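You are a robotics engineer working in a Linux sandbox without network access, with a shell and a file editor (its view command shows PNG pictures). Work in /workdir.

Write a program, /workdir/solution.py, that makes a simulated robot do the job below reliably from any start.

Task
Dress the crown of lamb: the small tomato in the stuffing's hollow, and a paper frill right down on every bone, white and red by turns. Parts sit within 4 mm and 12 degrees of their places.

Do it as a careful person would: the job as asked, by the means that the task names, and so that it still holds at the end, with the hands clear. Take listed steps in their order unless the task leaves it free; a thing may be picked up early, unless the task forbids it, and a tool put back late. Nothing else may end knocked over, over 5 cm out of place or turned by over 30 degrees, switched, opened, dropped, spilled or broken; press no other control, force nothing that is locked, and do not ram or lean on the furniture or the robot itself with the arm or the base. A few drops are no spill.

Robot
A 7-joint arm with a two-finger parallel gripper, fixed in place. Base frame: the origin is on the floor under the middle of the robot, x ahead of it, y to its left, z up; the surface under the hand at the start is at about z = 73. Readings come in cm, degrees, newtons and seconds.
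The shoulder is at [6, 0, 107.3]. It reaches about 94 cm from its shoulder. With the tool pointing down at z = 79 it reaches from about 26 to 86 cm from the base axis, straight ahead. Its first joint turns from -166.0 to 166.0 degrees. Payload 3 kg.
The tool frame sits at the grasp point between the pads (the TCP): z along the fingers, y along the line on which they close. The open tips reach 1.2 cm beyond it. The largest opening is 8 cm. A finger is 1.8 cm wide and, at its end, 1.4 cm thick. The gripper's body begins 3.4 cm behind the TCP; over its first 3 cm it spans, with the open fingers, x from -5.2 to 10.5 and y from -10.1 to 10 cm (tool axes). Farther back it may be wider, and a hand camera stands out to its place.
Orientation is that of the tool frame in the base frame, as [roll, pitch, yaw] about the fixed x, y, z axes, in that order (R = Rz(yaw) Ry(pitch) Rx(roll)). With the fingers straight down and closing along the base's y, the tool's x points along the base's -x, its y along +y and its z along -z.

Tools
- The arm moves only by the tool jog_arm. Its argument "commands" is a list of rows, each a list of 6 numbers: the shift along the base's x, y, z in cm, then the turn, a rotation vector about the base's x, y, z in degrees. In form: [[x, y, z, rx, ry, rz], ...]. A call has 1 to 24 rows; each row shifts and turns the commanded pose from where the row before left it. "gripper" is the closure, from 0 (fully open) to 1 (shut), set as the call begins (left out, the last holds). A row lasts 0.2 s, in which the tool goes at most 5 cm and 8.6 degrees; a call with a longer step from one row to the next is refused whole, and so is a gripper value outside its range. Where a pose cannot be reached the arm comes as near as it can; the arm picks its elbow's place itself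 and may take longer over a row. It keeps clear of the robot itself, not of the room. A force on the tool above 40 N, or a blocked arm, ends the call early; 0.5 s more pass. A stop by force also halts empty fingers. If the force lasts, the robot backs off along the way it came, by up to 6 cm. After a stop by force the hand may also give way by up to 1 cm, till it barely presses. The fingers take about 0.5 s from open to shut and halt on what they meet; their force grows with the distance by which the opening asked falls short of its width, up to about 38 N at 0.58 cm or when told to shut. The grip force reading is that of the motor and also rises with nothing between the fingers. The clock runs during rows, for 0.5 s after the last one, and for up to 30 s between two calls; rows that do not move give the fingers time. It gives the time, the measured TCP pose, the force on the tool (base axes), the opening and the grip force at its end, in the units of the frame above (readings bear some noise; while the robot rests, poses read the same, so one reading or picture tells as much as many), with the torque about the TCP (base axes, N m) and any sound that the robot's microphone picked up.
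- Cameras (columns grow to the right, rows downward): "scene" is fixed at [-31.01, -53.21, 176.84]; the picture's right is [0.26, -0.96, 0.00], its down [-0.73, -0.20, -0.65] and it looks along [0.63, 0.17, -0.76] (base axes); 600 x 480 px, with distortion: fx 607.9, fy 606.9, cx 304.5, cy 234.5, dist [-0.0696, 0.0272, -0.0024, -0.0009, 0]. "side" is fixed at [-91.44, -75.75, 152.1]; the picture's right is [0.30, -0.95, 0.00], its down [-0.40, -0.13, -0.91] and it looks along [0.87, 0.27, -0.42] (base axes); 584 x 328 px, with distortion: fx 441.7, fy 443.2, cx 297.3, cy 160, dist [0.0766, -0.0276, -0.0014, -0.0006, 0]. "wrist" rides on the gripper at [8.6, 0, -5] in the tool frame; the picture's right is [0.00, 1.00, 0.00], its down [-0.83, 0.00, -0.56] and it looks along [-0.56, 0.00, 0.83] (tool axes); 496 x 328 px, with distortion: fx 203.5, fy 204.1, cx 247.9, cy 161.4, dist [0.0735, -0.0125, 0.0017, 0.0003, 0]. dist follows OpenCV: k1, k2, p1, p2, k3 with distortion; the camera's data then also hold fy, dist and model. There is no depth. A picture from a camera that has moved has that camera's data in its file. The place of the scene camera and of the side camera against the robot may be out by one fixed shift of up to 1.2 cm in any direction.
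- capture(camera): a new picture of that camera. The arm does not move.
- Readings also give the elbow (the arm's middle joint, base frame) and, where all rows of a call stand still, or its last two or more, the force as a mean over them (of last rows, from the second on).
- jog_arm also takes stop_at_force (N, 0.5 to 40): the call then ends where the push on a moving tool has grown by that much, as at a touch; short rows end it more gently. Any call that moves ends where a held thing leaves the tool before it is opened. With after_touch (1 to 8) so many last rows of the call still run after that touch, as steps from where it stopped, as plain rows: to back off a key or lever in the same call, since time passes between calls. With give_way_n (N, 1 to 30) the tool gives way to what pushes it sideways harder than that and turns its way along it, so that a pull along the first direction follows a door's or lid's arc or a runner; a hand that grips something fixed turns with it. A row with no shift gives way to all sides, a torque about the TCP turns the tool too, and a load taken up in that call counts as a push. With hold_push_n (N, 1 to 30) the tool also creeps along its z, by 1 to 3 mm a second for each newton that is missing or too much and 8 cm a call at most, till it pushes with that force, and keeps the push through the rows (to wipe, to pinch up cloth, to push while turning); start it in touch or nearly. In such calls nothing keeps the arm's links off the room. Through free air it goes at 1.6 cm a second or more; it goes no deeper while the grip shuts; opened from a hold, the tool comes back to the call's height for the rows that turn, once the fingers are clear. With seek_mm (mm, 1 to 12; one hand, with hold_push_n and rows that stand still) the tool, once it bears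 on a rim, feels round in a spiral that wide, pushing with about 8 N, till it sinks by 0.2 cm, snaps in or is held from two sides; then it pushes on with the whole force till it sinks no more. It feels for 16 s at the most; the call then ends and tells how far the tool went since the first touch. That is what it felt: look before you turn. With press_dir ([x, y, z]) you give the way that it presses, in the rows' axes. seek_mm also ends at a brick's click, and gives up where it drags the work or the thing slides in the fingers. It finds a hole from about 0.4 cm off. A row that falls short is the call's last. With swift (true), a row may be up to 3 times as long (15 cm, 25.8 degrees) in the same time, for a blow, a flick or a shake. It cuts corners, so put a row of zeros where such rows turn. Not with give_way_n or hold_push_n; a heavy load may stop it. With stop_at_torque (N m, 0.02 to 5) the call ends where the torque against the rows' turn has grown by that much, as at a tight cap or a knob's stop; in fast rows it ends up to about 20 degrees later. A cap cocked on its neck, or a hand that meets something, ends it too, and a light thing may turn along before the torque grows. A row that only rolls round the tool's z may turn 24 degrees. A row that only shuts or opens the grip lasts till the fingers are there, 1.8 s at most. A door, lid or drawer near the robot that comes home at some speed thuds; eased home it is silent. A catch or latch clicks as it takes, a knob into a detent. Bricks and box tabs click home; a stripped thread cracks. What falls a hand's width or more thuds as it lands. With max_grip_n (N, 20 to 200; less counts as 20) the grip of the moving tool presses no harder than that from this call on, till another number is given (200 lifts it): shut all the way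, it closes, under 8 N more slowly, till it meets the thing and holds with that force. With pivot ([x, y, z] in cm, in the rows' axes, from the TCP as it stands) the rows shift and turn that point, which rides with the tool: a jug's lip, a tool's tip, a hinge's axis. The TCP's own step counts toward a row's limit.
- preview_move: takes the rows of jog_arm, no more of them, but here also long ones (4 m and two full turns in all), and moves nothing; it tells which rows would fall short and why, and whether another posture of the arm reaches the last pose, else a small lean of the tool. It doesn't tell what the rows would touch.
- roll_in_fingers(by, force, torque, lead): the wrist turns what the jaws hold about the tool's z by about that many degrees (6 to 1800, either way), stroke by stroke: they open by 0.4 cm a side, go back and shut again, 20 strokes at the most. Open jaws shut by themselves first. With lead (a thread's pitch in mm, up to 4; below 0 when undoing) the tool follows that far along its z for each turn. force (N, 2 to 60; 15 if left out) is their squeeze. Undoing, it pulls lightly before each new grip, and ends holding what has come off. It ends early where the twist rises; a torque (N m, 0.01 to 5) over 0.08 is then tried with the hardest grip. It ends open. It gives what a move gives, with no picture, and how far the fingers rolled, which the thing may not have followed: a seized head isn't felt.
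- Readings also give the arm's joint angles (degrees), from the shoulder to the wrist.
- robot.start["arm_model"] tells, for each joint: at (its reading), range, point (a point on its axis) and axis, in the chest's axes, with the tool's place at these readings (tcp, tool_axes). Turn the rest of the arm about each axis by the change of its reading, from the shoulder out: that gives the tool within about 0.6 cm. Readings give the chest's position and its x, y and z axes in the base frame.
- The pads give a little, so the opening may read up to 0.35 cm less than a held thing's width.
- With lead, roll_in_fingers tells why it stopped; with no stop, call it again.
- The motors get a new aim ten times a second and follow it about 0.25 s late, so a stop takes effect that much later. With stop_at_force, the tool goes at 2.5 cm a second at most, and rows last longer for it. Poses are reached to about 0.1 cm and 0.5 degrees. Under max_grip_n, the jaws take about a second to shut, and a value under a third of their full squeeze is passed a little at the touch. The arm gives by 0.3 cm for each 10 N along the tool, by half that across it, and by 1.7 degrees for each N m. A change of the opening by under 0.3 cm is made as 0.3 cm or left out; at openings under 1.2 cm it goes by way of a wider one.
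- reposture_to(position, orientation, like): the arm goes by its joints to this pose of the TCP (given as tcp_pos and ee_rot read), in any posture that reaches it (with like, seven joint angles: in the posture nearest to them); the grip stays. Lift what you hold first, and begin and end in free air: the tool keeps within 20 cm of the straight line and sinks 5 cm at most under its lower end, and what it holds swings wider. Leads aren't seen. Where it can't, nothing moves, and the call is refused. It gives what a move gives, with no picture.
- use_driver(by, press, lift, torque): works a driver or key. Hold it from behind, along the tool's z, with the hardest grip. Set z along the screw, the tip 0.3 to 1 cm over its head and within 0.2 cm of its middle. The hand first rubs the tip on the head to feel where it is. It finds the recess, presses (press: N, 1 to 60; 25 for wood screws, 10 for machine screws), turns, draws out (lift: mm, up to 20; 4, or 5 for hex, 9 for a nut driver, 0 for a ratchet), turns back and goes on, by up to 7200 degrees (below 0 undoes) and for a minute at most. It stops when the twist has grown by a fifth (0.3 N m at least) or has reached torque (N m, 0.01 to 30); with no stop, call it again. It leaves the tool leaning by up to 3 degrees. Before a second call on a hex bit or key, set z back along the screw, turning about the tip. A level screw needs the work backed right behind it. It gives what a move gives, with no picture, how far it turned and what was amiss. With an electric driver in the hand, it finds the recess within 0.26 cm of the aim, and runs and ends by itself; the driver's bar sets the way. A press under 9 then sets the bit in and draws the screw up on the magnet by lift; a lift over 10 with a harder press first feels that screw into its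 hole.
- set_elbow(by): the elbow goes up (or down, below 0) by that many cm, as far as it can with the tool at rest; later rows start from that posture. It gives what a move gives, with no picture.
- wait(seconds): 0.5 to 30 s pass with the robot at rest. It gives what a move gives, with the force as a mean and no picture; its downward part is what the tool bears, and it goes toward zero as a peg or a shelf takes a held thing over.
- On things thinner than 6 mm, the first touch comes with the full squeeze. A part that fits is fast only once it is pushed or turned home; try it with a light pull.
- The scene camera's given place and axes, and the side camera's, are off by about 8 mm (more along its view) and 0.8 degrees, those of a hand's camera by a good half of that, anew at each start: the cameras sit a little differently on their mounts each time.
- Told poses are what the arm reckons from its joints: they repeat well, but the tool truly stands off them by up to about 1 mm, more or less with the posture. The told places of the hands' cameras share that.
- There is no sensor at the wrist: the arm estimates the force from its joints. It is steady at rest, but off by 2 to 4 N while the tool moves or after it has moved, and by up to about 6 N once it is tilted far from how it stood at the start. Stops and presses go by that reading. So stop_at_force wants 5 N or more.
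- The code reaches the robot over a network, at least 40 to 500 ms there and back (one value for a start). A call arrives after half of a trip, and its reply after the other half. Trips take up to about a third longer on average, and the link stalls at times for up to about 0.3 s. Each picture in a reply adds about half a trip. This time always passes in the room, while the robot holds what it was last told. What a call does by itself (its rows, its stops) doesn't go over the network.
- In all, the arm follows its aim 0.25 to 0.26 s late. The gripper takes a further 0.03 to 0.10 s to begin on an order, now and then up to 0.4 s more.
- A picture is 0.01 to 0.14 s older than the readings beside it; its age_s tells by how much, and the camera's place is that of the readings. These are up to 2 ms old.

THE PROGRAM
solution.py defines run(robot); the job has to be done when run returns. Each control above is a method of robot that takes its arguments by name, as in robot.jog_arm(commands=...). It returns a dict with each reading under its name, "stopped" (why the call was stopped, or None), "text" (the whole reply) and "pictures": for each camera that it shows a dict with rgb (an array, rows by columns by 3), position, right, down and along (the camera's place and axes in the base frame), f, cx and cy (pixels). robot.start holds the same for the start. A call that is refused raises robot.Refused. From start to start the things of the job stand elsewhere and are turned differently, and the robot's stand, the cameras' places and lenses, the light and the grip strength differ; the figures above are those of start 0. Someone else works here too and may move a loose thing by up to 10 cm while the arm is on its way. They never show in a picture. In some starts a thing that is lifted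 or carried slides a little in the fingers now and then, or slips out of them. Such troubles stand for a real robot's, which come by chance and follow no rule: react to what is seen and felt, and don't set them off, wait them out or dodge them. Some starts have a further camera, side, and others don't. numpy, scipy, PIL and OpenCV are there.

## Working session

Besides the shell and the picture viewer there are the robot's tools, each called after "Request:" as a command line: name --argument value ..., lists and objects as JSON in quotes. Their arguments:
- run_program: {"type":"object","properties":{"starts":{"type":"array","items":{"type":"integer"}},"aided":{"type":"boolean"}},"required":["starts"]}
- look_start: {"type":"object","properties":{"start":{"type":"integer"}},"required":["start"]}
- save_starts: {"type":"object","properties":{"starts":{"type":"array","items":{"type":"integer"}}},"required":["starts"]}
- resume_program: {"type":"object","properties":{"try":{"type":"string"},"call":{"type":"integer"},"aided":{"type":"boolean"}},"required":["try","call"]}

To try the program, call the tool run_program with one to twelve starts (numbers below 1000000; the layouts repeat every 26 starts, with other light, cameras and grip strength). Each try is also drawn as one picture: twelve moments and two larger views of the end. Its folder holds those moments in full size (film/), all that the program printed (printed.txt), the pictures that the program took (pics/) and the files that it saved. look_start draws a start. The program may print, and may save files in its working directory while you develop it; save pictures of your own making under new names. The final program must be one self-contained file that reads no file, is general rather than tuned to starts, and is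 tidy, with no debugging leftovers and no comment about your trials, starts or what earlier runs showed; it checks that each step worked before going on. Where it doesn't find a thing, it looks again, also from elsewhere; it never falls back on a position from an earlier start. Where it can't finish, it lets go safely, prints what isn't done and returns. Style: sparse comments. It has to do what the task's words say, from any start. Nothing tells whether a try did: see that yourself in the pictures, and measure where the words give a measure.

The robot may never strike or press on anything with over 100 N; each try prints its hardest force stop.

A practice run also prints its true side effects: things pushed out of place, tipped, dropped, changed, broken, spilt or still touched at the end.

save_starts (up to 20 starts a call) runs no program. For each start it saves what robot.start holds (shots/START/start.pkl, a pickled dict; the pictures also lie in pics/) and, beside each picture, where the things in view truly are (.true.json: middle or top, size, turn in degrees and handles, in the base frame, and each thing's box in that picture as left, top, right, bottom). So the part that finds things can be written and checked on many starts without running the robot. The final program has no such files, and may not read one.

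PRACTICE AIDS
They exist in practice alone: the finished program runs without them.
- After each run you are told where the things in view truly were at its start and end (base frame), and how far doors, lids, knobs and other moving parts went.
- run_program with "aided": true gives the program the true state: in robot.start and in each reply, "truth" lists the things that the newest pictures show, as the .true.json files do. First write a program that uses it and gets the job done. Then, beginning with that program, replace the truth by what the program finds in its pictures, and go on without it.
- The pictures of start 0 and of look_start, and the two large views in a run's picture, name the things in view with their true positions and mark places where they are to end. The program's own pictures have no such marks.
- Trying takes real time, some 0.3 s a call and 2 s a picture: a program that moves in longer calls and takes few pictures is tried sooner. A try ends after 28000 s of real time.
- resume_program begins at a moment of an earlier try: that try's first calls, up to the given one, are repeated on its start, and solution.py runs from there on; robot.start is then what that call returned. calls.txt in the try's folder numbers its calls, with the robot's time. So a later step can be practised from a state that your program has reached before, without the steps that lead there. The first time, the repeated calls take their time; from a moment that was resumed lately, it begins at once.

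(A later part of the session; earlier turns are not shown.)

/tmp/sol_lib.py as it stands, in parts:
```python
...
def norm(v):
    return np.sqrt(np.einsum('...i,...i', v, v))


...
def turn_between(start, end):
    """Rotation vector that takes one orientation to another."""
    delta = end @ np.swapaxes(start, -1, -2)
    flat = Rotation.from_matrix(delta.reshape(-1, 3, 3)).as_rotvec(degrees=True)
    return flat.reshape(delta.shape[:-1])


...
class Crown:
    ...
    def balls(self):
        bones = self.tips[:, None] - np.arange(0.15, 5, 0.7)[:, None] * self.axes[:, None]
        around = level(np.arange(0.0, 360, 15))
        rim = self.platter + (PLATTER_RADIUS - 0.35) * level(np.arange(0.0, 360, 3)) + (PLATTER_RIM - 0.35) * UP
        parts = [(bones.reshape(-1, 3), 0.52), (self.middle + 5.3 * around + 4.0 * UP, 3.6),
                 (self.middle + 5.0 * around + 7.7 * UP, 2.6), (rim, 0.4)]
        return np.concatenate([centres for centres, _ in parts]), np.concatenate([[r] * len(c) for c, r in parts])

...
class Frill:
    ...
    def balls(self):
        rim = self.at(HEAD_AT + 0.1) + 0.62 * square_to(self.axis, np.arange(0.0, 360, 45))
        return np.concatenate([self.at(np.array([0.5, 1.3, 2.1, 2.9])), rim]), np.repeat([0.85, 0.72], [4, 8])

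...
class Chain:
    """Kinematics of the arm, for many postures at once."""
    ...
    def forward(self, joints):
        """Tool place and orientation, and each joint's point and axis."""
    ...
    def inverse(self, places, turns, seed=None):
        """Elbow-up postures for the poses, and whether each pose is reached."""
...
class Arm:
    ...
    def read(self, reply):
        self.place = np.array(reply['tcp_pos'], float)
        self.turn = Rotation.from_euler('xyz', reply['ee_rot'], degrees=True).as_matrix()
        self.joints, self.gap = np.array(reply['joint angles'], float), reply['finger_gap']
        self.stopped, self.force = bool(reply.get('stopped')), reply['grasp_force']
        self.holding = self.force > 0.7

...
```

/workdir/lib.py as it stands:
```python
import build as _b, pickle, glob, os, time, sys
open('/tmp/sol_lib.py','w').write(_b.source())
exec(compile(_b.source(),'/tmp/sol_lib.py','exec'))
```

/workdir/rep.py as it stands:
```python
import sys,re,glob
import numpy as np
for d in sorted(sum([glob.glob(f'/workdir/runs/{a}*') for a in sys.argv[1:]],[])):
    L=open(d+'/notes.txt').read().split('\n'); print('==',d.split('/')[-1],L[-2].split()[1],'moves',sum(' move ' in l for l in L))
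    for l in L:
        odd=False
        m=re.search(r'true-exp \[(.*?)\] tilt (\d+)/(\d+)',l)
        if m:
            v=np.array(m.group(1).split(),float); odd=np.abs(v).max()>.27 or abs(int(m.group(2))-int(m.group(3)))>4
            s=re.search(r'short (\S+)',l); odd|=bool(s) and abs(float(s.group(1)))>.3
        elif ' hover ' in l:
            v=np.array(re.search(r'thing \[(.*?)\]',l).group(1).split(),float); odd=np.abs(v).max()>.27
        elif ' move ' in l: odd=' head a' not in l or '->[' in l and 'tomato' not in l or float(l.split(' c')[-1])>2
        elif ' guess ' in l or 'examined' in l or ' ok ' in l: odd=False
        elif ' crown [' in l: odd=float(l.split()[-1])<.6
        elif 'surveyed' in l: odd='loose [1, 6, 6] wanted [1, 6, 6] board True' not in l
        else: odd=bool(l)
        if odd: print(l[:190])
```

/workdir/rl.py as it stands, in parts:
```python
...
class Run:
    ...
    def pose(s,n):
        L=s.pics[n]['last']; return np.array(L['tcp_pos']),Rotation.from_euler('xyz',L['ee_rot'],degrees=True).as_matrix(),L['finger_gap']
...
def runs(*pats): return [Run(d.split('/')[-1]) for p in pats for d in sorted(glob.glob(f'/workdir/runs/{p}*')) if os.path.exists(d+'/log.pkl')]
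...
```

Request:
run_program --starts '[21,22,23,24,27,29,30,38]' --aided true

```text
start 21: the program ran to its end; ended at 756 s after 461 calls; force stops 0; side effects: none; picture: runs/027_start21/film.png
truly, at the start (base frame, cm): paper frill middle [54.8, 32.6, 76.4], turned 90.0 degrees; paper frill middle [65.0, 32.9, 76.4], turned 174.0 degrees; paper frill middle [54.8, 27.0, 76.4], turned 90.0 degrees; paper frill middle [66.4, 27.0, 76.4], turned 90.0 degrees; paper frill middle [37.9, 15.5, 75.4], turned 24.0 degrees; paper frill middle [66.4, 21.4, 76.4], turned 90.0 degrees; paper frill middle [60.6, 32.6, 76.4], turned 90.0 degrees; paper frill middle [85.4, 34.1, 75.4], turned -162.0 degrees; paper frill middle [60.6, 27.0, 76.4], turned 90.0 degrees; paper frill middle [72.2, 27.0, 76.4], turned 90.0 degrees; paper frill middle [60.6, 21.4, 76.4], turned 90.0 degrees; paper frill middle [72.2, 21.4, 76.4], turned 90.0 degrees; small tomato middle [46.1, -4.9, 74.8], turned -15.0 degrees; drip cup middle [53.7, -26.1, 74.8], turned 90.0 degrees; drip cup middle [53.7, -33.2, 74.8], turned 90.0 degrees; drip cup middle [61.3, -26.1, 74.8], turned 90.0 degrees
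truly, at the end (base frame, cm): paper frill middle [64.5, 10.3, 86.7], turned 113.0 degrees; paper frill middle [68.7, 9.2, 86.7], turned 60.0 degrees; paper frill middle [57.3, -2.1, 86.7], turned -10.0 degrees; paper frill middle [60.3, -5.2, 86.7], turned 91.0 degrees; paper frill middle [57.3, 6.2, 86.7], turned 55.0 degrees; paper frill middle [68.7, -5.1, 86.7], turned 167.0 degrees; paper frill middle [71.7, -2.1, 86.7], turned -45.0 degrees; paper frill middle [56.4, 2.1, 86.7], turned -94.0 degrees; paper frill middle [64.5, -6.3, 86.7], turned 114.0 degrees; paper frill middle [60.4, 9.2, 86.7], turned 143.0 degrees; paper frill middle [71.7, 6.1, 86.7], turned 67.0 degrees; paper frill middle [72.8, 2.1, 86.7], turned -32.0 degrees; small tomato middle [64.6, 2.0, 83.9], turned -45.0 degrees; lamb crown roast middle [64.5, 2.0, 80.5], turned -90.0 degrees; serving platter middle [64.5, 2.0, 74.0], turned 90.0 degrees; crown roast leaflet middle [89.4, 7.8, 86.3], turned -90.0 degrees
Looking again: the hand met something on its way down.
The crown is dressed.

start 22: the program ran to its end; ended at 775 s after 457 calls; force stops 0; side effects: none; picture: runs/027_start22/film.png
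truly, at the start (base frame, cm): paper frill middle [26.3, 65.3, 76.4], turned 135.0 degrees; paper frill middle [34.5, 73.5, 76.4], turned 135.0 degrees; paper frill middle [23.2, 52.9, 75.4], turned 64.0 degrees; paper frill middle [38.5, 69.6, 76.4], turned 135.0 degrees; paper frill middle [35.2, 49.6, 74.1], turned -97.0 degrees; paper frill middle [42.4, 65.6, 76.4], turned 135.0 degrees; paper frill middle [30.4, 69.4, 76.4], turned 135.0 degrees; paper frill middle [26.2, 74.5, 75.4], turned -89.0 degrees; paper frill middle [33.9, 64.3, 76.4], turned -137.0 degrees; paper frill middle [40.9, 73.3, 76.4], turned -91.0 degrees; paper frill middle [40.0, 59.9, 76.4], turned -59.0 degrees; paper frill middle [46.5, 69.7, 76.4], turned 135.0 degrees; small tomato middle [51.1, 26.4, 74.8], turned -87.0 degrees; lamb crown roast middle [54.8, 50.6, 80.5], turned -45.0 degrees
truly, at the end (base frame, cm): paper frill middle [62.8, 52.6, 86.7], turned 22.0 degrees; paper frill middle [62.7, 48.3, 86.7], turned 53.0 degrees; paper frill middle [48.9, 56.4, 86.7], turned 170.0 degrees; paper frill middle [46.8, 52.7, 86.7], turned 166.0 degrees; paper frill middle [56.9, 58.5, 86.7], turned -30.0 degrees; paper frill middle [56.9, 42.5, 86.7], turned 138.0 degrees; paper frill middle [52.6, 42.5, 86.7], turned 143.0 degrees; paper frill middle [60.5, 56.3, 86.7], turned -135.0 degrees; paper frill middle [60.7, 44.7, 86.7], turned -123.0 degrees; paper frill middle [48.9, 44.7, 86.7], turned 140.0 degrees; paper frill middle [46.8, 48.4, 86.7], turned 38.0 degrees; paper frill middle [52.6, 58.5, 86.7], turned 106.0 degrees; small tomato middle [54.6, 50.5, 83.9], turned 56.0 degrees; lamb crown roast middle [54.8, 50.5, 80.5], turned -45.0 degrees; serving platter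 middle [54.8, 50.6, 74.0], turned 135.0 degrees; crown roast leaflet middle [66.6, 76.6, 86.3], turned -41.0 degrees
Looking again: a thing is no longer where it was.
The crown is dressed.

start 23: the program ran to its end; ended at 953 s after 574 calls; force stops 1, the hardest at 42 N; side effects: none; picture: runs/027_start23/film.png
truly, at the start (base frame, cm): paper frill middle [56.1, 27.7, 76.4], turned 90.0 degrees; paper frill middle [62.9, 35.5, 75.4], turned 67.0 degrees; paper frill middle [56.1, 22.1, 76.4], turned 90.0 degrees; paper frill middle [67.7, 22.2, 76.4], turned 90.0 degrees; paper frill middle [46.5, 6.6, 75.4], turned 44.0 degrees; paper frill middle [68.2, 15.4, 76.4], turned -164.0 degrees; paper frill middle [54.9, 33.9, 75.4], turned -103.0 degrees; paper frill middle [80.0, 32.8, 75.4], turned -170.0 degrees; paper frill middle [61.9, 22.2, 76.4], turned 90.0 degrees; paper frill middle [73.5, 22.2, 76.4], turned 90.0 degrees; paper frill middle [62.1, 11.7, 75.0], turned -2.0 degrees; paper frill middle [73.5, 16.6, 76.4], turned 90.0 degrees; small tomato middle [62.7, -21.3, 74.8], turned 101.0 degrees; lamb crown roast middle [64.5, -3.0, 80.5], turned -90.0 degrees; serving platter middle [64.5, -3.0, 74.0], turned 90.0 degrees
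truly, at the end (base frame, cm): paper frill middle [68.6, 4.2, 86.7], turned 82.0 degrees; paper frill middle [57.3, 1.1, 86.7], turned 44.0 degrees; paper frill middle [60.3, 4.2, 86.7], turned 25.0 degrees; paper frill middle [64.4, -11.2, 86.7], turned 136.0 degrees; paper frill middle [68.7, -10.2, 86.7], turned 107.0 degrees; paper frill middle [71.5, -7.0, 86.7], turned -58.0 degrees; paper frill middle [56.2, -3.0, 86.7], turned -38.0 degrees; paper frill middle [57.3, -7.1, 86.7], turned -110.0 degrees; paper frill middle [60.3, -10.2, 86.7], turned 82.0 degrees; paper frill middle [71.6, 1.0, 86.7], turned 45.0 degrees; paper frill middle [72.6, -3.0, 86.7], turned -45.0 degrees; paper frill middle [64.4, 5.2, 86.7], turned 51.0 degrees; small tomato middle [64.4, -2.9, 83.9], turned -87.0 degrees; lamb crown roast middle [64.5, -3.0, 80.5], turned -90.0 degrees; serving platter middle [64.5, -3.0, 74.0], turned 90.0 degrees; crown roast leaflet middle [89.4, 4.6, 86.3], turned -89.0 degrees
Looking again: a frill did not go down.
Looking again: the arm was stopped on its way.
The crown is dressed.

start 24: the program ran to its end; ended at 733 s after 449 calls; force stops 0; side effects: none; picture: runs/027_start24/film.png
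truly, at the start (base frame, cm): paper frill middle [54.2, 30.9, 76.4], turned 91.0 degrees; paper frill middle [65.8, 31.2, 76.4], turned 91.0 degrees; paper frill middle [54.3, 25.3, 76.4], turned 91.0 degrees; paper frill middle [65.9, 25.6, 76.4], turned 91.0 degrees; paper frill middle [45.6, 16.5, 75.4], turned -5.0 degrees; paper frill middle [66.0, 20.0, 76.4], turned 91.0 degrees; paper frill middle [60.0, 31.1, 76.4], turned 91.0 degrees; paper frill middle [65.6, 39.4, 75.4], turned 138.0 degrees; paper frill middle [60.1, 25.5, 76.4], turned 91.0 degrees; paper frill middle [71.7, 25.8, 76.4], turned 91.0 degrees; paper frill middle [60.2, 19.9, 76.4], turned 91.0 degrees; paper frill middle [77.1, 18.6, 74.1], turned -97.0 degrees; small tomato middle [49.8, -18.0, 74.8], turned 17.0 degrees
truly, at the end (base frame, cm): paper frill middle [60.3, 9.2, 86.7], turned 146.0 degrees; paper frill middle [64.4, 10.3, 86.7], turned 123.0 degrees; paper frill middle [68.6, 9.2, 86.7], turned -29.0 degrees; paper frill middle [64.5, -6.3, 86.7], turned 123.0 degrees; paper frill middle [56.2, 2.0, 86.7], turned 47.0 degrees; paper frill middle [71.7, -2.2, 86.7], turned 76.0 degrees; paper frill middle [68.6, -5.2, 86.7], turned 146.0 degrees; paper frill middle [71.5, 6.0, 86.7], turned 135.0 degrees; paper frill middle [60.4, -5.2, 86.7], turned 85.0 degrees; paper frill middle [57.3, 6.0, 86.7], turned -97.0 degrees; paper frill middle [72.8, 2.0, 86.7], turned 63.0 degrees; paper frill middle [57.3, -2.2, 86.7], turned -32.0 degrees; small tomato middle [64.5, 1.9, 83.9], turned -43.0 degrees; lamb crown roast middle [64.5, 2.0, 80.5], turned -90.0 degrees; serving platter middle [64.5, 2.0, 74.0], turned 90.0 degrees; crown roast leaflet middle [92.4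, 13.9, 86.3], turned -91.0 degrees
Looking again: a frill missed its bone.
The crown is dressed.

start 27: the program ran to its end; ended at 621 s after 338 calls; force stops 0; side effects: none; picture: runs/027_start27/film.png
truly, at the start (base frame, cm): paper frill middle [22.8, 61.8, 76.4], turned 135.0 degrees; paper frill middle [34.0, 72.3, 76.4], turned 120.0 degrees; paper frill middle [26.7, 57.8, 76.4], turned 135.0 degrees; paper frill middle [34.9, 66.0, 76.4], turned 135.0 degrees; paper frill middle [28.0, 42.7, 75.4], turned 3.0 degrees; paper frill middle [38.9, 62.1, 76.4], turned 135.0 degrees; paper frill middle [26.9, 65.9, 76.4], turned 135.0 degrees; paper frill middle [40.3, 79.0, 75.4], turned -40.0 degrees; paper frill middle [30.8, 61.9, 76.4], turned 135.0 degrees; paper frill middle [46.8, 71.2, 75.4], turned 126.0 degrees; paper frill middle [35.8, 53.7, 75.4], turned 35.0 degrees; paper frill middle [44.1, 66.8, 76.4], turned 151.0 degrees; small tomato middle [67.1, 35.4, 74.8], turned 162.0 degrees; drip cup middle [63.5, 19.5, 74.8], turned 135.0 degrees; drip cup middle [68.9, 24.9, 74.8], turned 135.0 degrees; drip cup middle [68.5, 14.5, 74.8], turned 135.0 degrees
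truly, at the end (base frame, cm): paper frill middle [53.5, 39.0, 86.7], turned 121.0 degrees; paper frill middle [59.2, 49.1, 86.7], turned 38.0 degrees; paper frill middle [59.3, 44.9, 86.7], turned -162.0 degrees; paper frill middle [43.2, 44.8, 86.7], turned 120.0 degrees; paper frill middle [57.1, 52.9, 86.7], turned -42.0 degrees; paper frill middle [45.5, 52.8, 86.7], turned -178.0 degrees; paper frill middle [43.3, 49.1, 86.7], turned 62.0 degrees; paper frill middle [49.1, 39.1, 86.7], turned 88.0 degrees; paper frill middle [49.1, 55.0, 86.7], turned 129.0 degrees; paper frill middle [53.3, 54.9, 86.7], turned 73.0 degrees; paper frill middle [45.4, 41.1, 86.7], turned 20.0 degrees; paper frill middle [57.1, 41.1, 86.7], turned 106.0 degrees; small tomato middle [51.2, 47.0, 83.9], turned 35.0 degrees; lamb crown roast middle [51.3, 47.0, 80.5], turned -45.0 degrees; serving platter middle [51.3, 47.0, 74.0], turned 135.0 degrees; crown roast leaflet middle [67.5, 70.4, 86.3], turned -43.0 degrees
The crown is dressed.

start 29: the program ran to its end; ended at 586 s after 343 calls; force stops 0; side effects: none; picture: runs/027_start29/film.png
truly, at the start (base frame, cm): paper frill middle [27.4, 60.2, 76.4], turned 139.0 degrees; paper frill middle [35.1, 68.9, 76.4], turned 139.0 degrees; paper frill middle [31.6, 56.5, 76.4], turned 139.0 degrees; paper frill middle [39.3, 65.2, 76.4], turned 139.0 degrees; paper frill middle [28.9, 35.3, 75.4], turned 101.0 degrees; paper frill middle [43.5, 61.5, 76.4], turned 139.0 degrees; paper frill middle [31.2, 64.5, 76.4], turned 139.0 degrees; paper frill middle [40.0, 75.3, 76.4], turned 112.0 degrees; paper frill middle [35.5, 60.8, 76.4], turned 139.0 degrees; paper frill middle [43.1,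 69.6, 76.4], turned 139.0 degrees; paper frill middle [39.7, 57.1, 76.4], turned 139.0 degrees; paper frill middle [46.5, 64.9, 76.4], turned -20.0 degrees; small tomato middle [50.3, 22.1, 74.8], turned 126.0 degrees
truly, at the end (base frame, cm): paper frill middle [49.1, 37.7, 86.7], turned -173.0 degrees; paper frill middle [46.9, 41.4, 86.7], turned -140.0 degrees; paper frill middle [62.8, 41.4, 86.7], turned -167.0 degrees; paper frill middle [48.9, 49.3, 86.7], turned 172.0 degrees; paper frill middle [52.7, 51.5, 86.7], turned -83.0 degrees; paper frill middle [60.7, 37.7, 86.7], turned 149.0 degrees; paper frill middle [60.7, 49.3, 86.7], turned 109.0 degrees; paper frill middle [62.8, 45.7, 86.7], turned 90.0 degrees; paper frill middle [57.0, 35.5, 86.7], turned 133.0 degrees; paper frill middle [56.9, 51.5, 86.7], turned 152.0 degrees; paper frill middle [46.8, 45.6, 86.7], turned -167.0 degrees; paper frill middle [52.7, 35.7, 86.7], turned 176.0 degrees; small tomato middle [55.0, 43.6, 83.9], turned -48.0 degrees; lamb crown roast middle [54.8, 43.5, 80.5], turned -45.0 degrees; serving platter middle [54.8, 43.5, 74.0], turned 135.0 degrees; crown roast leaflet middle [71.9, 63.3, 86.3], turned -47.0 degrees
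The crown is dressed.

start 30: the program ran to its end; ended at 1021 s after 506 calls; force stops 0; side effects: none; picture: runs/027_start30/film.png
truly, at the start (base frame, cm): paper frill middle [15.7, 68.9, 76.4], turned 135.0 degrees; paper frill middle [23.9, 77.1, 76.4], turned 135.0 degrees; paper frill middle [19.7, 64.9, 76.4], turned 135.0 degrees; paper frill middle [27.9, 73.1, 76.4], turned 135.0 degrees; paper frill middle [19.1, 47.7, 75.4], turned -170.0 degrees; paper frill middle [31.8, 69.2, 76.4], turned 135.0 degrees; paper frill middle [19.8, 73.0, 76.4], turned 135.0 degrees; paper frill middle [17.3, 80.9, 75.4], turned -96.0 degrees; paper frill middle [23.8, 69.0, 76.4], turned 135.0 degrees; paper frill middle [32.0, 77.2, 76.4], turned 135.0 degrees; paper frill middle [28.0, 46.6, 75.4], turned 72.0 degrees; paper frill middle [35.9, 73.3, 76.4], turned 135.0 degrees; small tomato middle [43.2, 30.8, 74.8], turned -139.0 degrees; drip cup middle [56.4, 26.6, 74.8], turned 135.0 degrees; drip cup middle [61.8, 32.0, 74.8], turned 135.0 degrees; drip cup middle [61.5, 21.5, 74.8], turned 135.0 degrees
truly, at the end (base frame, cm): paper frill middle [46.4, 46.1, 86.7], turned 121.0 degrees; paper frill middle [52.2, 56.2, 86.7], turned 66.0 degrees; paper frill middle [36.2, 56.3, 86.7], turned -171.0 degrees; paper frill middle [36.3, 51.9, 86.7], turned -135.0 degrees; paper frill middle [50.1, 59.9, 86.7], turned 129.0 degrees; paper frill middle [50.1, 48.2, 86.7], turned 168.0 degrees; paper frill middle [52.2, 51.9, 86.7], turned -154.0 degrees; paper frill middle [46.4, 61.9, 86.7], turned 138.0 degrees; paper frill middle [42.1, 62.1, 86.7], turned 131.0 degrees; paper frill middle [38.4, 59.9, 86.7], turned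 128.0 degrees; paper frill middle [38.3, 48.2, 86.7], turned 131.0 degrees; paper frill middle [42.1, 46.0, 86.7], turned -37.0 degrees; small tomato middle [44.4, 53.9, 83.9], turned -142.0 degrees; lamb crown roast middle [44.2, 54.1, 80.5], turned -45.0 degrees; serving platter middle [44.2, 54.1, 74.0], turned 135.0 degrees; crown roast leaflet middle [54.8, 83.2, 86.3], turned -47.0 degrees
Looking again: the arm was stopped on its way.
Looking again: the arm was stopped on its way.
The crown is dressed.

start 38: the program ran to its end; ended at 1098 s after 673 calls; force stops 0; side effects: none; picture: runs/027_start38/film.png
truly, at the start (base frame, cm): paper frill middle [54.0, 36.7, 76.4], turned 107.0 degrees; paper frill middle [65.0, 40.2, 76.4], turned 107.0 degrees; paper frill middle [35.5, 20.7, 75.4], turned -30.0 degrees; paper frill middle [66.7, 34.8, 76.4], turned 107.0 degrees; paper frill middle [57.3, 26.1, 76.4], turned 107.0 degrees; paper frill middle [68.4, 29.5, 76.4], turned 107.0 degrees; paper frill middle [59.5, 38.5, 76.4], turned 107.0 degrees; paper frill middle [75.0, 47.4, 74.1], turned -119.0 degrees; paper frill middle [61.2, 33.1, 76.4], turned 107.0 degrees; paper frill middle [72.2, 36.6, 76.4], turned 107.0 degrees; paper frill middle [65.3, 23.2, 74.1], turned -138.0 degrees; paper frill middle [73.9, 31.2, 76.4], turned 107.0 degrees; small tomato middle [51.5, -11.6, 74.8], turned 83.0 degrees; drip cup middle [53.7, -21.1, 74.8], turned 90.0 degrees; drip cup middle [53.7, -28.2, 74.8], turned 90.0 degrees; drip cup middle [61.3, -21.1, 74.8], turned 90.0 degrees
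truly, at the end (base frame, cm): paper frill middle [64.5, 15.3, 86.7], turned 116.0 degrees; paper frill middle [68.5, 14.1, 86.7], turned 172.0 degrees; paper frill middle [57.3, 11.0, 86.7], turned -121.0 degrees; paper frill middle [68.6, -0.1, 86.7], turned 154.0 degrees; paper frill middle [71.7, 2.8, 86.7], turned 85.0 degrees; paper frill middle [60.3, -0.1, 86.7], turned 115.0 degrees; paper frill middle [64.5, -1.3, 86.7], turned 7.0 degrees; paper frill middle [56.2, 7.1, 86.7], turned 39.0 degrees; paper frill middle [71.7, 11.1, 86.7], turned 77.0 degrees; paper frill middle [60.4, 14.1, 86.7], turned 169.0 degrees; paper frill middle [57.3, 2.8, 86.7], turned 104.0 degrees; paper frill middle [72.8, 6.9, 86.7], turned 64.0 degrees; small tomato middle [64.4, 6.9, 83.9], turned -59.0 degrees; lamb crown roast middle [64.5, 7.0, 80.5], turned -90.0 degrees; serving platter middle [64.5, 7.0, 74.0], turned 90.0 degrees; crown roast leaflet middle [90.9, 9.1, 86.3], turned -92.0 degrees
The crown is dressed.
```

```bash
cd /workdir; python rep.py 027 | grep -v "row 1[0-9]: the force"
```

```text
== 027_start21 t753/639 moves 15
 329 t530/485 move red [85.5 34.1 75.4] ax[-0. -0.  1.] skew-28 a0 t28/28 ->[ 34.6 -31.9  75.6] c5.0
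 333 t550/494 TROUBLE the hand met something on its way down
 405 t652/563 surveyed loose [0, 0, 1] wanted [0, 0, 1] board True clutter 1039
 405 t652/570 move red [85.4 34.2 75.4] ax[ 0. -0.  1.] skew27 a-20 t33/33 ->[ 38.6 -29.9  75.6] c5.4
== 027_start22 t772/653 moves 15
 124 t214/208 hover thing [-5.02  1.55  0.  ] seen [-4.32  2.26  0.  ] share 0.03 fill -0.95
 124 t215/209 TROUBLE a thing is no longer where it was
 197 t329/296 surveyed loose [0, 5, 6] wanted [0, 5, 6] board True clutter 718
 282 t478/426 move white [35.  49.7 74.1] ax[ 0.83 -0.55  0.12] head a90 t7/7 ->[57.5 12.  74.2] c3.9
 320 t551/477 entered true-exp [0.29 0.03 0.07] tilt 15/16 gap 2.39 f 7.3
== 027_start23 t950/761 moves 17
 206 t346/309 move white [61.9 11.8 74.9] ax[-0.04 -0.85  0.52] tube a-60 t7/23 ->[ 34.7 -34.9  74.2] c5.2
 232 t396/344 hover thing [-0.3   0.19  0.23] seen [-0.26  0.21  0.23] share 0.57 fill 1.0
 236 t401/347 gripped true-exp [-0.37 -0.01  0.01] tilt 83/79 gap 2.39 f 7.2
 244 t418/363 arrived true-exp [-0.39 -0.06  0.01] tilt 17/16 gap 2.39 f 6.8
 246 t421/366 entered true-exp [-0.28 -0.02 -0.02] tilt 17/16 gap 2.39 f 7.4
   call 247 jog_arm stopped in row 8: the force on the tool changed  at [73.31, -3.39, 89.53] []
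 246 t425/371 TROUBLE a frill did not go down
 250 t430/376 arrived true-exp [-0.34 -0.08 -0.07] tilt 8/0 gap 2.42 f 7.9
 326 t547/466 surveyed loose [0, 1, 6] wanted [0, 1, 6] board True clutter 458
 446 t748/633 move red [79.8 32.9 75.4] ax[-0. -0.  1.] skew-28 a0 t28/28 ->[ 36.3 -34.9  75.6] c4.1
 446 t758/637 TROUBLE the arm was stopped on its way
 520 t860/699 surveyed loose [0, 0, 1] wanted [0, 0, 1] board True clutter 472
 520 t860/705 move red [79.8 32.9 75.4] ax[-0. -0.  1.] skew27 a14 t30/30 ->[ 36.3 -34.9  75.6] c4.5
== 027_start24 t729/611 moves 15
   call 81 jog_arm stopped in row 1: the held thing left the tool;  at [64.41, 1.99, 84.85] []
   call 277 jog_arm stopped in row 8: the force on the tool changed  at [72.47, 6.6, 90.98] []
 276 t459/406 TROUBLE a frill missed its bone
 353 t564/484 surveyed loose [0, 0, 3] wanted [0, 0, 3] board True clutter 741
 392 t628/542 move red [76.9 18.5 74.1] ax[0.99 0.04 0.12] head a-75 t8/8 ->[ 33.6 -32.7  74.2] c4.5
 403 t654/559 arrived true-exp [-0.3   0.   -0.06] tilt 83/83 gap 2.39 f 10.6
== 027_start27 t617/536 moves 13
== 027_start29 t582/494 moves 13
== 027_start30 t1016/760 moves 15
   call 68 jog_arm stopped in row 1: the held thing left the tool;  at [43.17, 30.64, 75.7] []
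   call 73 jog_arm stopped in row 24: the held thing left the tool; at [45.06, 49.41, 93.2] []
  71 t136/116 TROUBLE the arm was stopped on its way
   call 152 jog_arm stopped in row 1: the held thing left the tool;  at [8.39, 51.67, 75.57] []
   call 157 jog_arm stopped in row 17: the held thing left the tool; at [31.52, 56.27, 92.64] []
 155 t301/229 TROUBLE the arm was stopped on its way
 159 t305/233 arrived true-exp [ 0.16 -0.    0.24] tilt 5/0 gap 4.39 f 2.2
   call 235 jog_arm stopped in row 1: the held thing left the tool;  at [8.36, 51.72, 75.64] []
   call 237 jog_arm stopped in row 1: the held thing left the tool;  at [8.36, 51.72, 75.64] []
== 027_start38 t1094/845 moves 15
 203 t345/303 move white [65.1 23.2 74.1] ax[ 0.27 -0.95  0.12] tube a-90 t7/7 ->[44.  27.  74.2] c5.6
 411 t695/574 surveyed loose [0, 0, 1] wanted [0, 0, 1] board True clutter 429
 480 t793/643 surveyed loose [0, 0, 1] wanted [0, 0, 1] board True clutter 543
 549 t895/711 surveyed loose [0, 0, 1] wanted [0, 0, 1] board True clutter 400
 618 t994/776 surveyed loose [0, 0, 1] wanted [0, 0, 1] board True clutter 557
 618 t994/782 move red [74.8 47.4 74.1] ax[ 0.8  -0.58  0.12] skew-38 a59 t32/21 ->[40.8 27.  74.2] c8.4
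 625 t1017/793 gripped true-exp [-0.22 -0.37  0.14] tilt 82/83 gap 2.52 f 4.4
 628 t1022/797 arrived true-exp [ 0.   -0.37  0.32] tilt 70/83 gap 2.52 f 3.9
```

```bash
cd /workdir && for s in 21 23 24 30 38; do echo "=== $s"; grep -n -i -E "stop|refus" runs/027_start$s/calls.txt | grep -v "row 1[0-9]: the force" | cut -c1-260 | head -20; done; sed -n 1,6p runs/027_start23/calls.txt | cut -c1-250; grep -B6 -A3 "TROUBLE" runs/027_start21/notes.txt | cut -c1-200;  grep -B6 -A3 "TROUBLE the arm" runs/027_start23/notes.txt | cut -c1-200; grep -B6 -A3 "TROUBLE" runs/027_start24/notes.txt | cut -c1-200
```

```text
=== 21
=== 23
=== 24
=== 30
=== 38
1 2.2 s jog_arm
2 2.3 s capture
3 6.2 s jog_arm
4 6.2 s capture
5 9.5 s jog_arm
6 9.6 s capture
 323 t522/471  ok stands clear 1.03
 325 t524/473 entered true-exp [ 0.04 -0.04 -0.13] tilt 19/16 gap 2.46 f 6.5
 329 t530/478 left true-exp [0.02 0.05 0.  ] tilt 16/16 gap 3.55 f 0.1
 329 t530/485 move red [85.5 34.1 75.4] ax[-0. -0.  1.] skew-28 a0 t28/28 ->[ 34.6 -31.9  75.6] c5.0
 333 t545/491 hover thing [ 0.11 -0.01  0.  ] seen [-0.02  0.18  0.  ] share 0.49 fill 1.0
   call 334 jog_arm stopped in row 15: the force on the tool changed at [85.25, 34.51, 79.19] []
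 333 t550/494 TROUBLE the hand met something on its way down
 347 t572/508 crown [64.58  2.11 -0.5  64.6   2.07] [-0.17  0.23 -0.36  0.37 -0.32  0.53] 0.72
 347 t572/508  ok seat 0 red red 0.86 share 0.61 up 0.12 off 0.18
 347 t572/508  ok seat 1 white red -1.0 share 0.51 up 0.08 off 0.18
 440 t740/619 arrived true-exp [ 0.02 -0.02 -0.1 ] tilt 17/16 gap 2.45 f 6.9
 440 t740/619  ok stands clear 1.39
 442 t743/621 entered true-exp [ 0.1  -0.08 -0.07] tilt 17/16 gap 2.45 f 7.1
 446 t748/626 left true-exp [ 0.06 -0.07  0.  ] tilt 16/16 gap 3.63 f 0.1
 446 t748/633 move red [79.8 32.9 75.4] ax[-0. -0.  1.] skew-28 a0 t28/28 ->[ 36.3 -34.9  75.6] c4.1
   call 448 jog_arm stopped in row 12: the force on the tool passed  at [78.3, 26.9, 86.93] []
 446 t758/637 TROUBLE the arm was stopped on its way
 461 t782/651 crown [64.24 -2.95 -0.19 64.27 -2.94] [ 0.08 -0.23  0.3   0.68  0.51  0.25] 0.71
 461 t782/651  ok seat 0 white red -1.0 share 0.33 up 0.16 off 0.26
 461 t782/651  ok seat 1 red red 0.99 share 0.68 up 0.08 off 0.15
 262 t436/389 move red [71.5 25.7 76.4] ax[-0. -0.  1.] head a0 t0/16 ->1 c0.0
 265 t441/391 hover thing [-0.2  -0.01  0.  ] seen [-0.19 -0.    0.  ] share 0.52 fill 0.91
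 270 t447/395 gripped true-exp [-0.02 -0.01  0.07] tilt 0/0 gap 2.39 f 11.2
 276 t455/401 arrived true-exp [ 0.01  0.   -0.03] tilt 17/16 gap 2.39 f 10.1
 276 t455/401  ok stands clear 1.25
   call 277 jog_arm stopped in row 8: the force on the tool changed  at [72.47, 6.6, 90.98] []
 276 t459/406 TROUBLE a frill missed its bone
 280 t464/411 arrived true-exp [-0.04  0.03 -0.01] tilt 1/0 gap 2.39 f 10.5
 297 t493/431 crown [64.35  1.89  0.4  64.38  1.92] [ 0.01  0.34  0.01 -0.03  0.29 -0.13] 0.73
 297 t493/431  ok seat 0 white red -1.0 share 0.51 up 0.09 off 0.2
```

```bash
cd /workdir && cat > t_x.py <<'E'
from rl import *
for name,n in (('027_start23',446),('027_start21',329)):
    r=Run(name)
    m=[e for e in r.notes if e['tag']=='move' and e['pic']==n][0]['move']
    ch=Chain(r.start); P,R,w=m['taken']; print(name,P.round(1),R.round(2).T,m['grip'])
    J,ok=ch.inverse(P[None],R[None]); print(J.round(0)); print(np.c_[ch.balls(J)[0][0].round(1),ch.balls(J)[1]])
    print(r.pics[n]['last'])
    print([(t['name'],t['centre'],t['size'],t['yaw']) for k in r.pics for t in r.pics[k]['truth'] if 'leaf' in t['name']][:1])
    nn=[k for k in r.pics if k>n][0]; print(nn,r.pics[nn]['last'])
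E
python t_x.py; ls runs/027_start23/film
```

```text
027_start23 [79.5 33.2 77.4] [[ 0.13 -0.99  0.  ]
 [-0.88 -0.12 -0.47]
 [ 0.47  0.06 -0.88]] {'axes': array([[ 1.30526193e-01, -9.91444861e-01,  1.66432391e-05],
       [-8.75405129e-01, -1.15257153e-01, -4.69448239e-01],
       [ 4.65433962e-01,  6.12607216e-02, -8.82959994e-01]]), 'head': array([0.35208618, 0.        , 0.5       ]), 'cost': np.float64(2.204172357758272), 'shut': array([2.35, 2.05, 1.75]), 'taking': 3.5, 'leaving': 3.9000000000000004}
[[ 24.  62.   0.  75. -26.  18. -51.]]
[[ 65.3  25.   92.8   5.6]
 [ 59.9  30.8  90.3   6. ]
 [ 55.3  29.   95.4   5.2]
 [ 52.6  26.3 100.2   5.5]
 [ 51.4  21.9 105.8   6.2]
 [ 48.4  18.5 111.5   6.5]
 [ 35.1  12.7 115.   11. ]
 [ 69.7  31.9  96.    5. ]
 [ 67.2  28.8  94.2   5.2]
 [ 67.6  31.6 100.    5.4]]
{'stopped': None, 't': 748.3, 'tcp_pos': [55.01, 2.1, 95.46], 'ee_rot': [-164.1, 22.5, -89.2], 'ft_force': [1.8, -2.1, 1.8], 'ft_torque': [0.18, 0.34, -0.05], 'finger_gap': 3.63, 'grasp_force': 0.1, 'joint angles': [-108.8, 11.3, 108.1, 147.0, 30.0, 23.6, -115.8], 'elbow': [12.21, -6.0, 138.8], "joints allow a turn about the tool's z of": [240.0, -160.0], 'chest position': [-0.01, 0.0, 107.28], 'chest axes': [[1.0, 0.0, 0.0], [0.0, 1.0, 0.0], [0.0, 0.0, 1.0]]}
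[('crown roast leaflet', [89.4, 4.6, 86.3], [42.0, 19.3, 26.5], -89.0)]
451 {'stopped': None, 't': 765.9, 'tcp_pos': [64.37, -2.89, 105.05], 'ee_rot': [179.7, 0.1, 177.7], 'ft_force': [0.5, -2.0, 0.7], 'ft_torque': [0.07, 0.02, 0.08], 'finger_gap': 3.63, 'grasp_force': 0.1, 'joint angles': [-3.8, 7.2, 0.9, 112.5, 0.2, 60.1, -0.7], 'elbow': [18.11, -0.7, 137.6], 'chest position': [-0.01, 0.0, 107.28], 'chest axes': [[1.0, 0.0, 0.0], [0.0, 1.0, 0.0], [0.0, 0.0, 1.0]], 'stops so far': '1, the hardest at 42 N'}
027_start21 [85.2 34.5 77.7] [[-0.13 -0.99 -0.  ]
 [-0.88  0.12 -0.47]
 [ 0.47 -0.06 -0.88]] {'axes': array([[-1.30526190e-01, -9.91444859e-01,  6.55401086e-05],
       [-8.75409557e-01,  1.15218820e-01, -4.69449392e-01],
       [ 4.65425635e-01, -6.13328150e-02, -8.82959379e-01]]), 'head': array([0.35208704, 0.        , 0.8       ]), 'cost': np.float64(2.5041740873434204), 'shut': array([2.35, 2.05, 1.75]), 'taking': 3.5, 'leaving': 3.9000000000000004}
[[ 25.  81.   0.  38. -23.  40. -42.]]
[[ 70.1  29.2  93.6   5.6]
 [ 65.4  35.4  90.7   6. ]
 [ 59.7  32.9  93.9   5.2]
 [ 55.8  29.6  97.3   5.5]
 [ 53.3  24.3 101.6   6.2]
 [ 48.8  20.2 105.6   6.5]
 [ 35.4  13.9 104.2  11. ]
 [ 75.4  35.8  96.2   5. ]
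 [ 72.4  32.9  94.7   5.2]
 [ 73.3  36.  100.2   5.4]]
{'stopped': None, 't': 530.2, 'tcp_pos': [69.86, 11.15, 95.01], 'ee_rot': [-166.2, 7.9, 120.0], 'ft_force': [-0.9, 0.1, -1.5], 'ft_torque': [0.0, -0.07, 0.15], 'finger_gap': 3.55, 'grasp_force': 0.1, 'joint angles': [30.3, 32.3, -21.1, 91.9, -0.7, 68.3, 72.5], 'elbow': [27.7, 9.2, 129.92], "joints allow a turn about the tool's z of": [70.0, -300.0], 'chest position': [0.01, 0.0, 107.29], 'chest axes': [[1.0, 0.0, -0.0001], [0.0, 1.0, 0.0], [0.0001, 0.0, 1.0]]}
[('crown roast leaflet', [89.4, 7.8, 86.3], [42.0, 19.3, 26.5], -90.0)]
333 {'stopped': None, 't': 544.9, 'tcp_pos': [85.17, 34.46, 84.71], 'ee_rot': [-151.9, 0.4, -97.7], 'ft_force': [-0.8, 0.6, -0.5], 'ft_torque': [-0.04, -0.02, 0.08], 'finger_gap': 3.55, 'grasp_force': 0.0, 'joint angles': [24.7, 68.6, 1.0, 49.6, -24.3, 39.9, -41.6], 'elbow': [35.38, 13.7, 111.1], "joints allow a turn about the tool's z of": [180.0, -170.0], 'chest position': [0.0, 0.0, 107.29], 'chest axes': [[1.0, 0.0, 0.0], [0.0, 1.0, 0.0], [0.0, 0.0, 1.0]]}
00_0s.png
01_36s.png
02_83s.png
03_110s.png
04_158s.png
05_226s.png
06_320s.png
07_447s.png
08_619s.png
09_726s.png
10_855s.png
11_953s.png
```

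View /workdir/runs/027_start23/film.png

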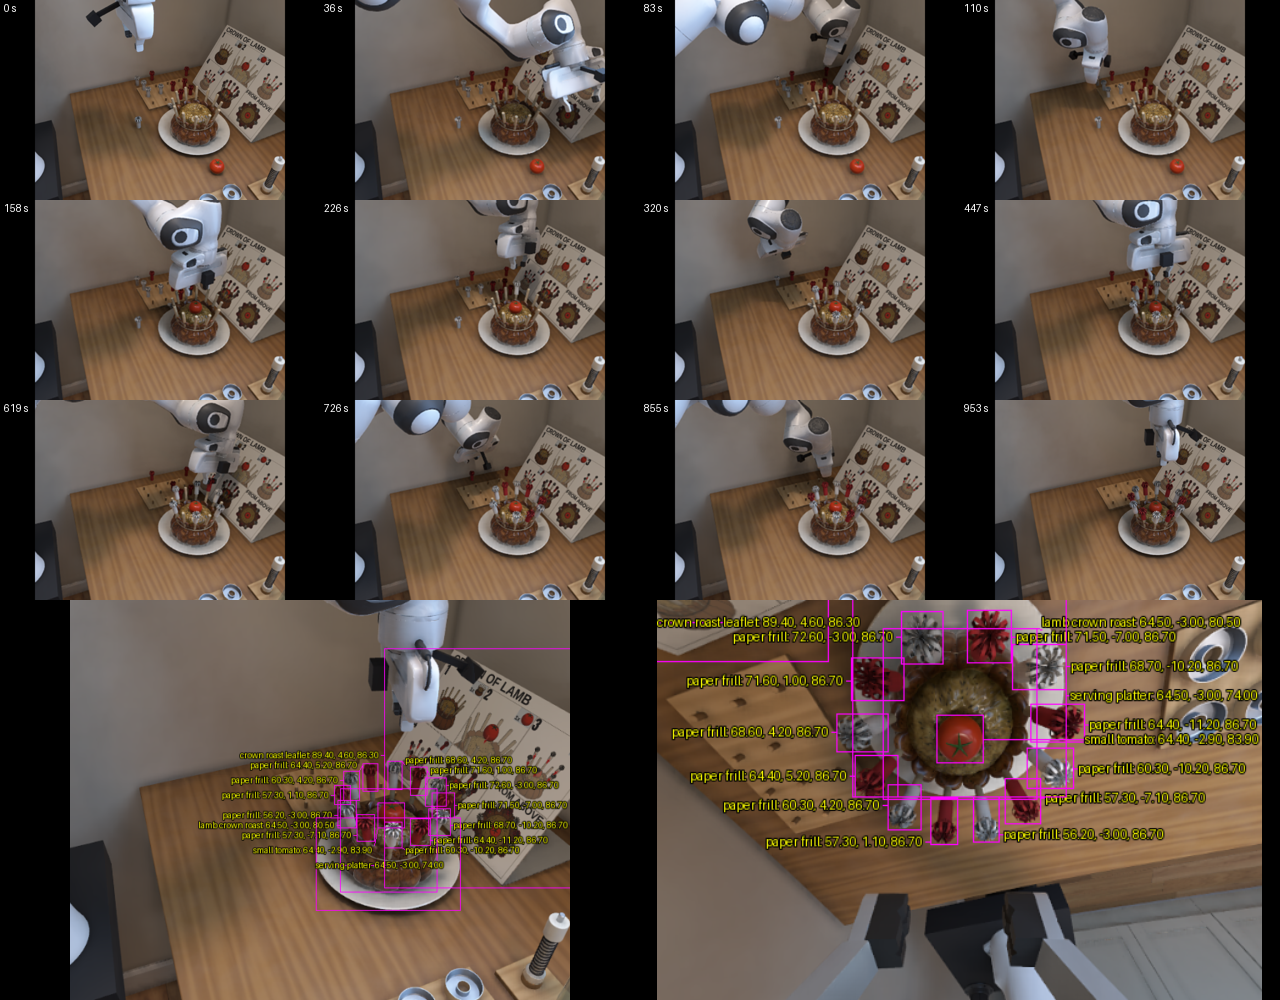

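```bash
cd /workdir && cat > t_x.py <<'E'
from rl import *
for r in runs('020','027'):
    ch=Chain(r.start); out=[]; worst=0
    ns=list(r.pics); J=np.array([r.pics[n]['last']['joint angles'] for n in ns]); P=np.array([r.pose(n)[0] for n in ns]); R=np.array([r.pose(n)[1] for n in ns])
    W,ok=ch.inverse(P,R); d=norm(ch.balls(J)[0]-ch.balls(W)[0]).max(1)
    print(r.d[-11:],'p90 %.1f'%np.percentile(d,90),[(n,round(x),int(j[2])) for n,x,j in zip(ns,d,J) if x>6 or abs(j[2])>45][:12], 'repost',open(r.d+'/calls.txt').read().count('reposture'))
E
python t_x.py
cp solution.py /tmp/sol_027.py
cat > solution.py <<'E'
def run(robot):
    k=lambda r:print({q:r.get(q) for q in('t','tcp_pos','ee_rot','joint angles','elbow','stopped')})
    k(robot.start)
    for by in (5,5,20):
        try:
            r=robot.set_elbow(by=by); k(r); print(r['text'][:200])
        except robot.Refused as e: print('refused',e)
E
```

```text
020_start12 p90 3.9 [] repost 5
020_start18 p90 3.1 [(309, 6, 23), (312, 7, 23)] repost 3
020_start19 p90 4.1 [] repost 8
020_start20 p90 3.2 [] repost 11
020_start21 p90 3.5 [(195, 10, -44), (197, 11, -43), (201, 10, -43)] repost 6
020_start22 p90 4.4 [(371, 8, -38), (373, 9, -38), (377, 8, -39), (404, 6, -27), (407, 6, -26), (433, 10, -47), (435, 11, -46), (439, 9, -46)] repost 12
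020_start23 p90 3.6 [(685, 6, -22), (842, 8, -31), (963, 7, 28), (1223, 9, -33), (1325, 7, -30), (1334, 6, -30)] repost 42
020_start25 p90 3.8 [(224, 9, -39), (226, 9, -38), (230, 8, -38), (259, 6, 22), (374, 7, -18)] repost 4
027_start21 p90 3.9 [] repost 4
027_start22 p90 4.2 [(234, 13, -53), (236, 14, -54), (240, 13, -54), (414, 8, -35), (416, 8, -34), (420, 7, -34)] repost 18
027_start23 p90 3.8 [(214, 6, -15), (219, 19, -116), (431, 13, 43), (434, 14, 39), (440, 6, 81), (442, 8, 72), (446, 6, 108)] repost 14
027_start24 p90 4.3 [(360, 7, -26)] repost 9
027_start27 p90 4.2 [] repost 8
027_start29 p90 4.0 [] repost 8
027_start30 p90 3.4 [(477, 7, 30), (480, 7, 29), (485, 8, -38), (487, 9, -38), (491, 7, -37)] repost 14
027_start38 p90 3.9 [(75, 7, 28), (248, 12, -48), (251, 12, -44), (257, 13, -57), (259, 13, -56), (263, 12, -58), (266, 15, -53), (271, 15, -47), (278, 8, -121), (280, 9, -125), (284, 5, -115)] repost 5
```

Request:
resume_program --try "027_start23" --call 445

```text
start 23: the program ran to its end; ended at 750 s after 3 calls; force stops 0; side effects: none; picture: runs/028_start23/film.png
truly, at the start (base frame, cm): paper frill middle [56.1, 27.7, 76.4], turned 90.0 degrees; paper frill middle [62.9, 35.5, 75.4], turned 67.0 degrees; paper frill middle [56.1, 22.1, 76.4], turned 90.0 degrees; paper frill middle [67.7, 22.2, 76.4], turned 90.0 degrees; paper frill middle [46.5, 6.6, 75.4], turned 44.0 degrees; paper frill middle [68.2, 15.4, 76.4], turned -164.0 degrees; paper frill middle [54.9, 33.9, 75.4], turned -103.0 degrees; paper frill middle [80.0, 32.8, 75.4], turned -170.0 degrees; paper frill middle [61.9, 22.2, 76.4], turned 90.0 degrees; paper frill middle [73.5, 22.2, 76.4], turned 90.0 degrees; paper frill middle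 [62.1, 11.7, 75.0], turned -2.0 degrees; paper frill middle [73.5, 16.6, 76.4], turned 90.0 degrees; small tomato middle [62.7, -21.3, 74.8], turned 101.0 degrees; lamb crown roast middle [64.5, -3.0, 80.5], turned -90.0 degrees; serving platter middle [64.5, -3.0, 74.0], turned 90.0 degrees
truly, at the end (base frame, cm): paper frill middle [68.6, 4.2, 86.7], turned 82.0 degrees; paper frill middle [57.3, 1.1, 86.7], turned 45.0 degrees; paper frill middle [60.3, 4.2, 86.7], turned 26.0 degrees; paper frill middle [64.4, -11.2, 86.7], turned 136.0 degrees; paper frill middle [68.6, -10.1, 86.7], turned 107.0 degrees; paper frill middle [71.5, -7.1, 86.7], turned -58.0 degrees; paper frill middle [56.2, -3.0, 86.7], turned -38.0 degrees; paper frill middle [80.0, 32.8, 75.4], turned -170.0 degrees; paper frill middle [60.3, -10.2, 86.7], turned 82.0 degrees; paper frill middle [71.6, 1.0, 86.7], turned 46.0 degrees; paper frill middle [72.7, -3.0, 86.7], turned -44.0 degrees; paper frill middle [64.4, 5.2, 86.7], turned 51.0 degrees; small tomato middle [64.4, -2.9, 83.9], turned -87.0 degrees; lamb crown roast middle [64.5, -3.0, 80.5], turned -90.0 degrees; serving platter middle [64.5, -3.0, 74.0], turned 90.0 degrees; frill board middle [64.8, 22.2, 74.3], turned -90.0 degrees
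{'t': 747.1, 'tcp_pos': [55.07, 2.02, 95.41], 'ee_rot': [-164.0, 22.3, -89.2], 'joint angles': [-108.9, 10.9, 108.3, 146.9, 30.6, 23.6, -116.2], 'elbow': [12.31, -5.81, 138.79], 'stopped': None}
{'t': 748.1, 'tcp_pos': [55.08, 2.04, 95.41], 'ee_rot': [-164.0, 22.4, -89.2], 'joint angles': [-108.8, 11.0, 108.2, 146.9, 30.7, 23.6, -116.2], 'elbow': [12.31, -5.81, 138.79], 'stopped': None}
t: 748.1
tcp_pos: [55.08, 2.04, 95.41]
ee_rot: [-164.0, 22.4, -89.2]
ft_force: [1.3, -1.5, 1.6]
ft_torque: [0.23, 0.31, -0.07]
finger_gap: 3.63
grasp_force: 0.0
joint angles: [-108.8, 11.0, 108.2, 146
{'t': 749.0, 'tcp_pos': [55.08, 2.03, 95.41], 'ee_rot': [-164.0, 22.4, -89.2], 'joint angles': [-108.8, 11.0, 108.2, 146.9, 30.7, 23.6, -116.2], 'elbow': [12.31, -5.81, 138.79], 'stopped': None}
t: 749.0
tcp_pos: [55.08, 2.03, 95.41]
ee_rot: [-164.0, 22.4, -89.2]
ft_force: [1.3, -1.5, 1.5]
ft_torque: [0.22, 0.29, -0.06]
finger_gap: 3.63
grasp_force: 0.0
joint angles: [-108.8, 11.0, 108.2, 146
{'t': 749.9, 'tcp_pos': [55.08, 2.03, 95.41], 'ee_rot': [-164.0, 22.4, -89.2], 'joint angles': [-108.8, 11.0, 108.2, 146.9, 30.7, 23.6, -116.2], 'elbow': [12.31, -5.81, 138.79], 'stopped': None}
t: 749.9
tcp_pos: [55.08, 2.03, 95.41]
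ee_rot: [-164.0, 22.4, -89.2]
ft_force: [1.3, -1.5, 1.5]
ft_torque: [0.23, 0.29, -0.06]
finger_gap: 3.63
grasp_force: 0.1
joint angles: [-108.8, 11.0, 108.2, 146
```

```bash
cd /workdir && cat > t_x.py <<'E'
from rl import *
for name,ns in (('027_start23',(219,431,440,446)),('027_start38',(266,280)),('027_start22',(236,))):
    r=Run(name); ch=Chain(r.start)
    for n in ns:
        J=np.array(r.pics[n]['last']['joint angles']); P,R,_=r.pose(n); W=ch.inverse(P[None],R[None])[0][0]
        p,t,_,_=ch.forward(np.linspace(J,W,21)); print(name,n,J.round(0),W.round(0),'dev',norm(p-P).max().round(1),'dz',(p-P)[:,2].min().round(1),'turn',norm(turn_between(t,R)).max().round(1))
E
python t_x.py
cat > solution.py <<'E'
import numpy as np
def run(robot):
    k=lambda r:print({q:r.get(q) for q in('t','tcp_pos','ee_rot','joint angles','stopped')})
    s=robot.start; k(s); J=np.array(s['joint angles']); W=np.array([-3.,10,0,140,14,22,-104])
    for share in (.2,.4,.6,.8,1):
        try:
            r=robot.reposture_to(position=s['tcp_pos'],orientation=s['ee_rot'],like=(J+(W-J)*share).tolist()); k(r)
        except robot.Refused as e: print('refused',e)
E
```

```text
027_start23 219 [  70.  -42. -116.  130.  -60.   68.   -4.] [-46.  19.   0. 134. -23.  46. -28.] dev 23.1 dz -0.0 turn 23.9
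027_start23 431 [-12.  48.  44. 105.  -1.  34. -85.] [  27.   37.    0.  102.   45.   44. -112.] dev 4.1 dz -3.7 turn 5.4
027_start23 440 [ -82.   10.   82.  145.   36.   21. -121.] [   0.    2.   -0.  143.   53.   28. -133.] dev 2.9 dz -2.7 turn 3.6
027_start23 446 [-109.   11.  108.  147.   30.   24. -116.] [   0.   -3.   -0.  145.   48.   30. -128.] dev 5.3 dz -5.0 turn 6.6
027_start38 266 [ 67.  57. -53.  91.  51.  60.  66.] [25. 40.  0. 94.  0. 46. 93.] dev 6.0 dz -5.1 turn 7.6
027_start38 280 [ 120.  -20. -125.  135.   -2.   28.   56.] [ -3.  11.   0. 133.  29.  31.  34.] dev 12.9 dz 0.0 turn 13.1
027_start22 236 [ 95.  56. -54.  82.  30.  64.  40.] [ 57.  41.  -0.  83. -18.  61.  65.] dev 5.5 dz -4.9 turn 6.7
```

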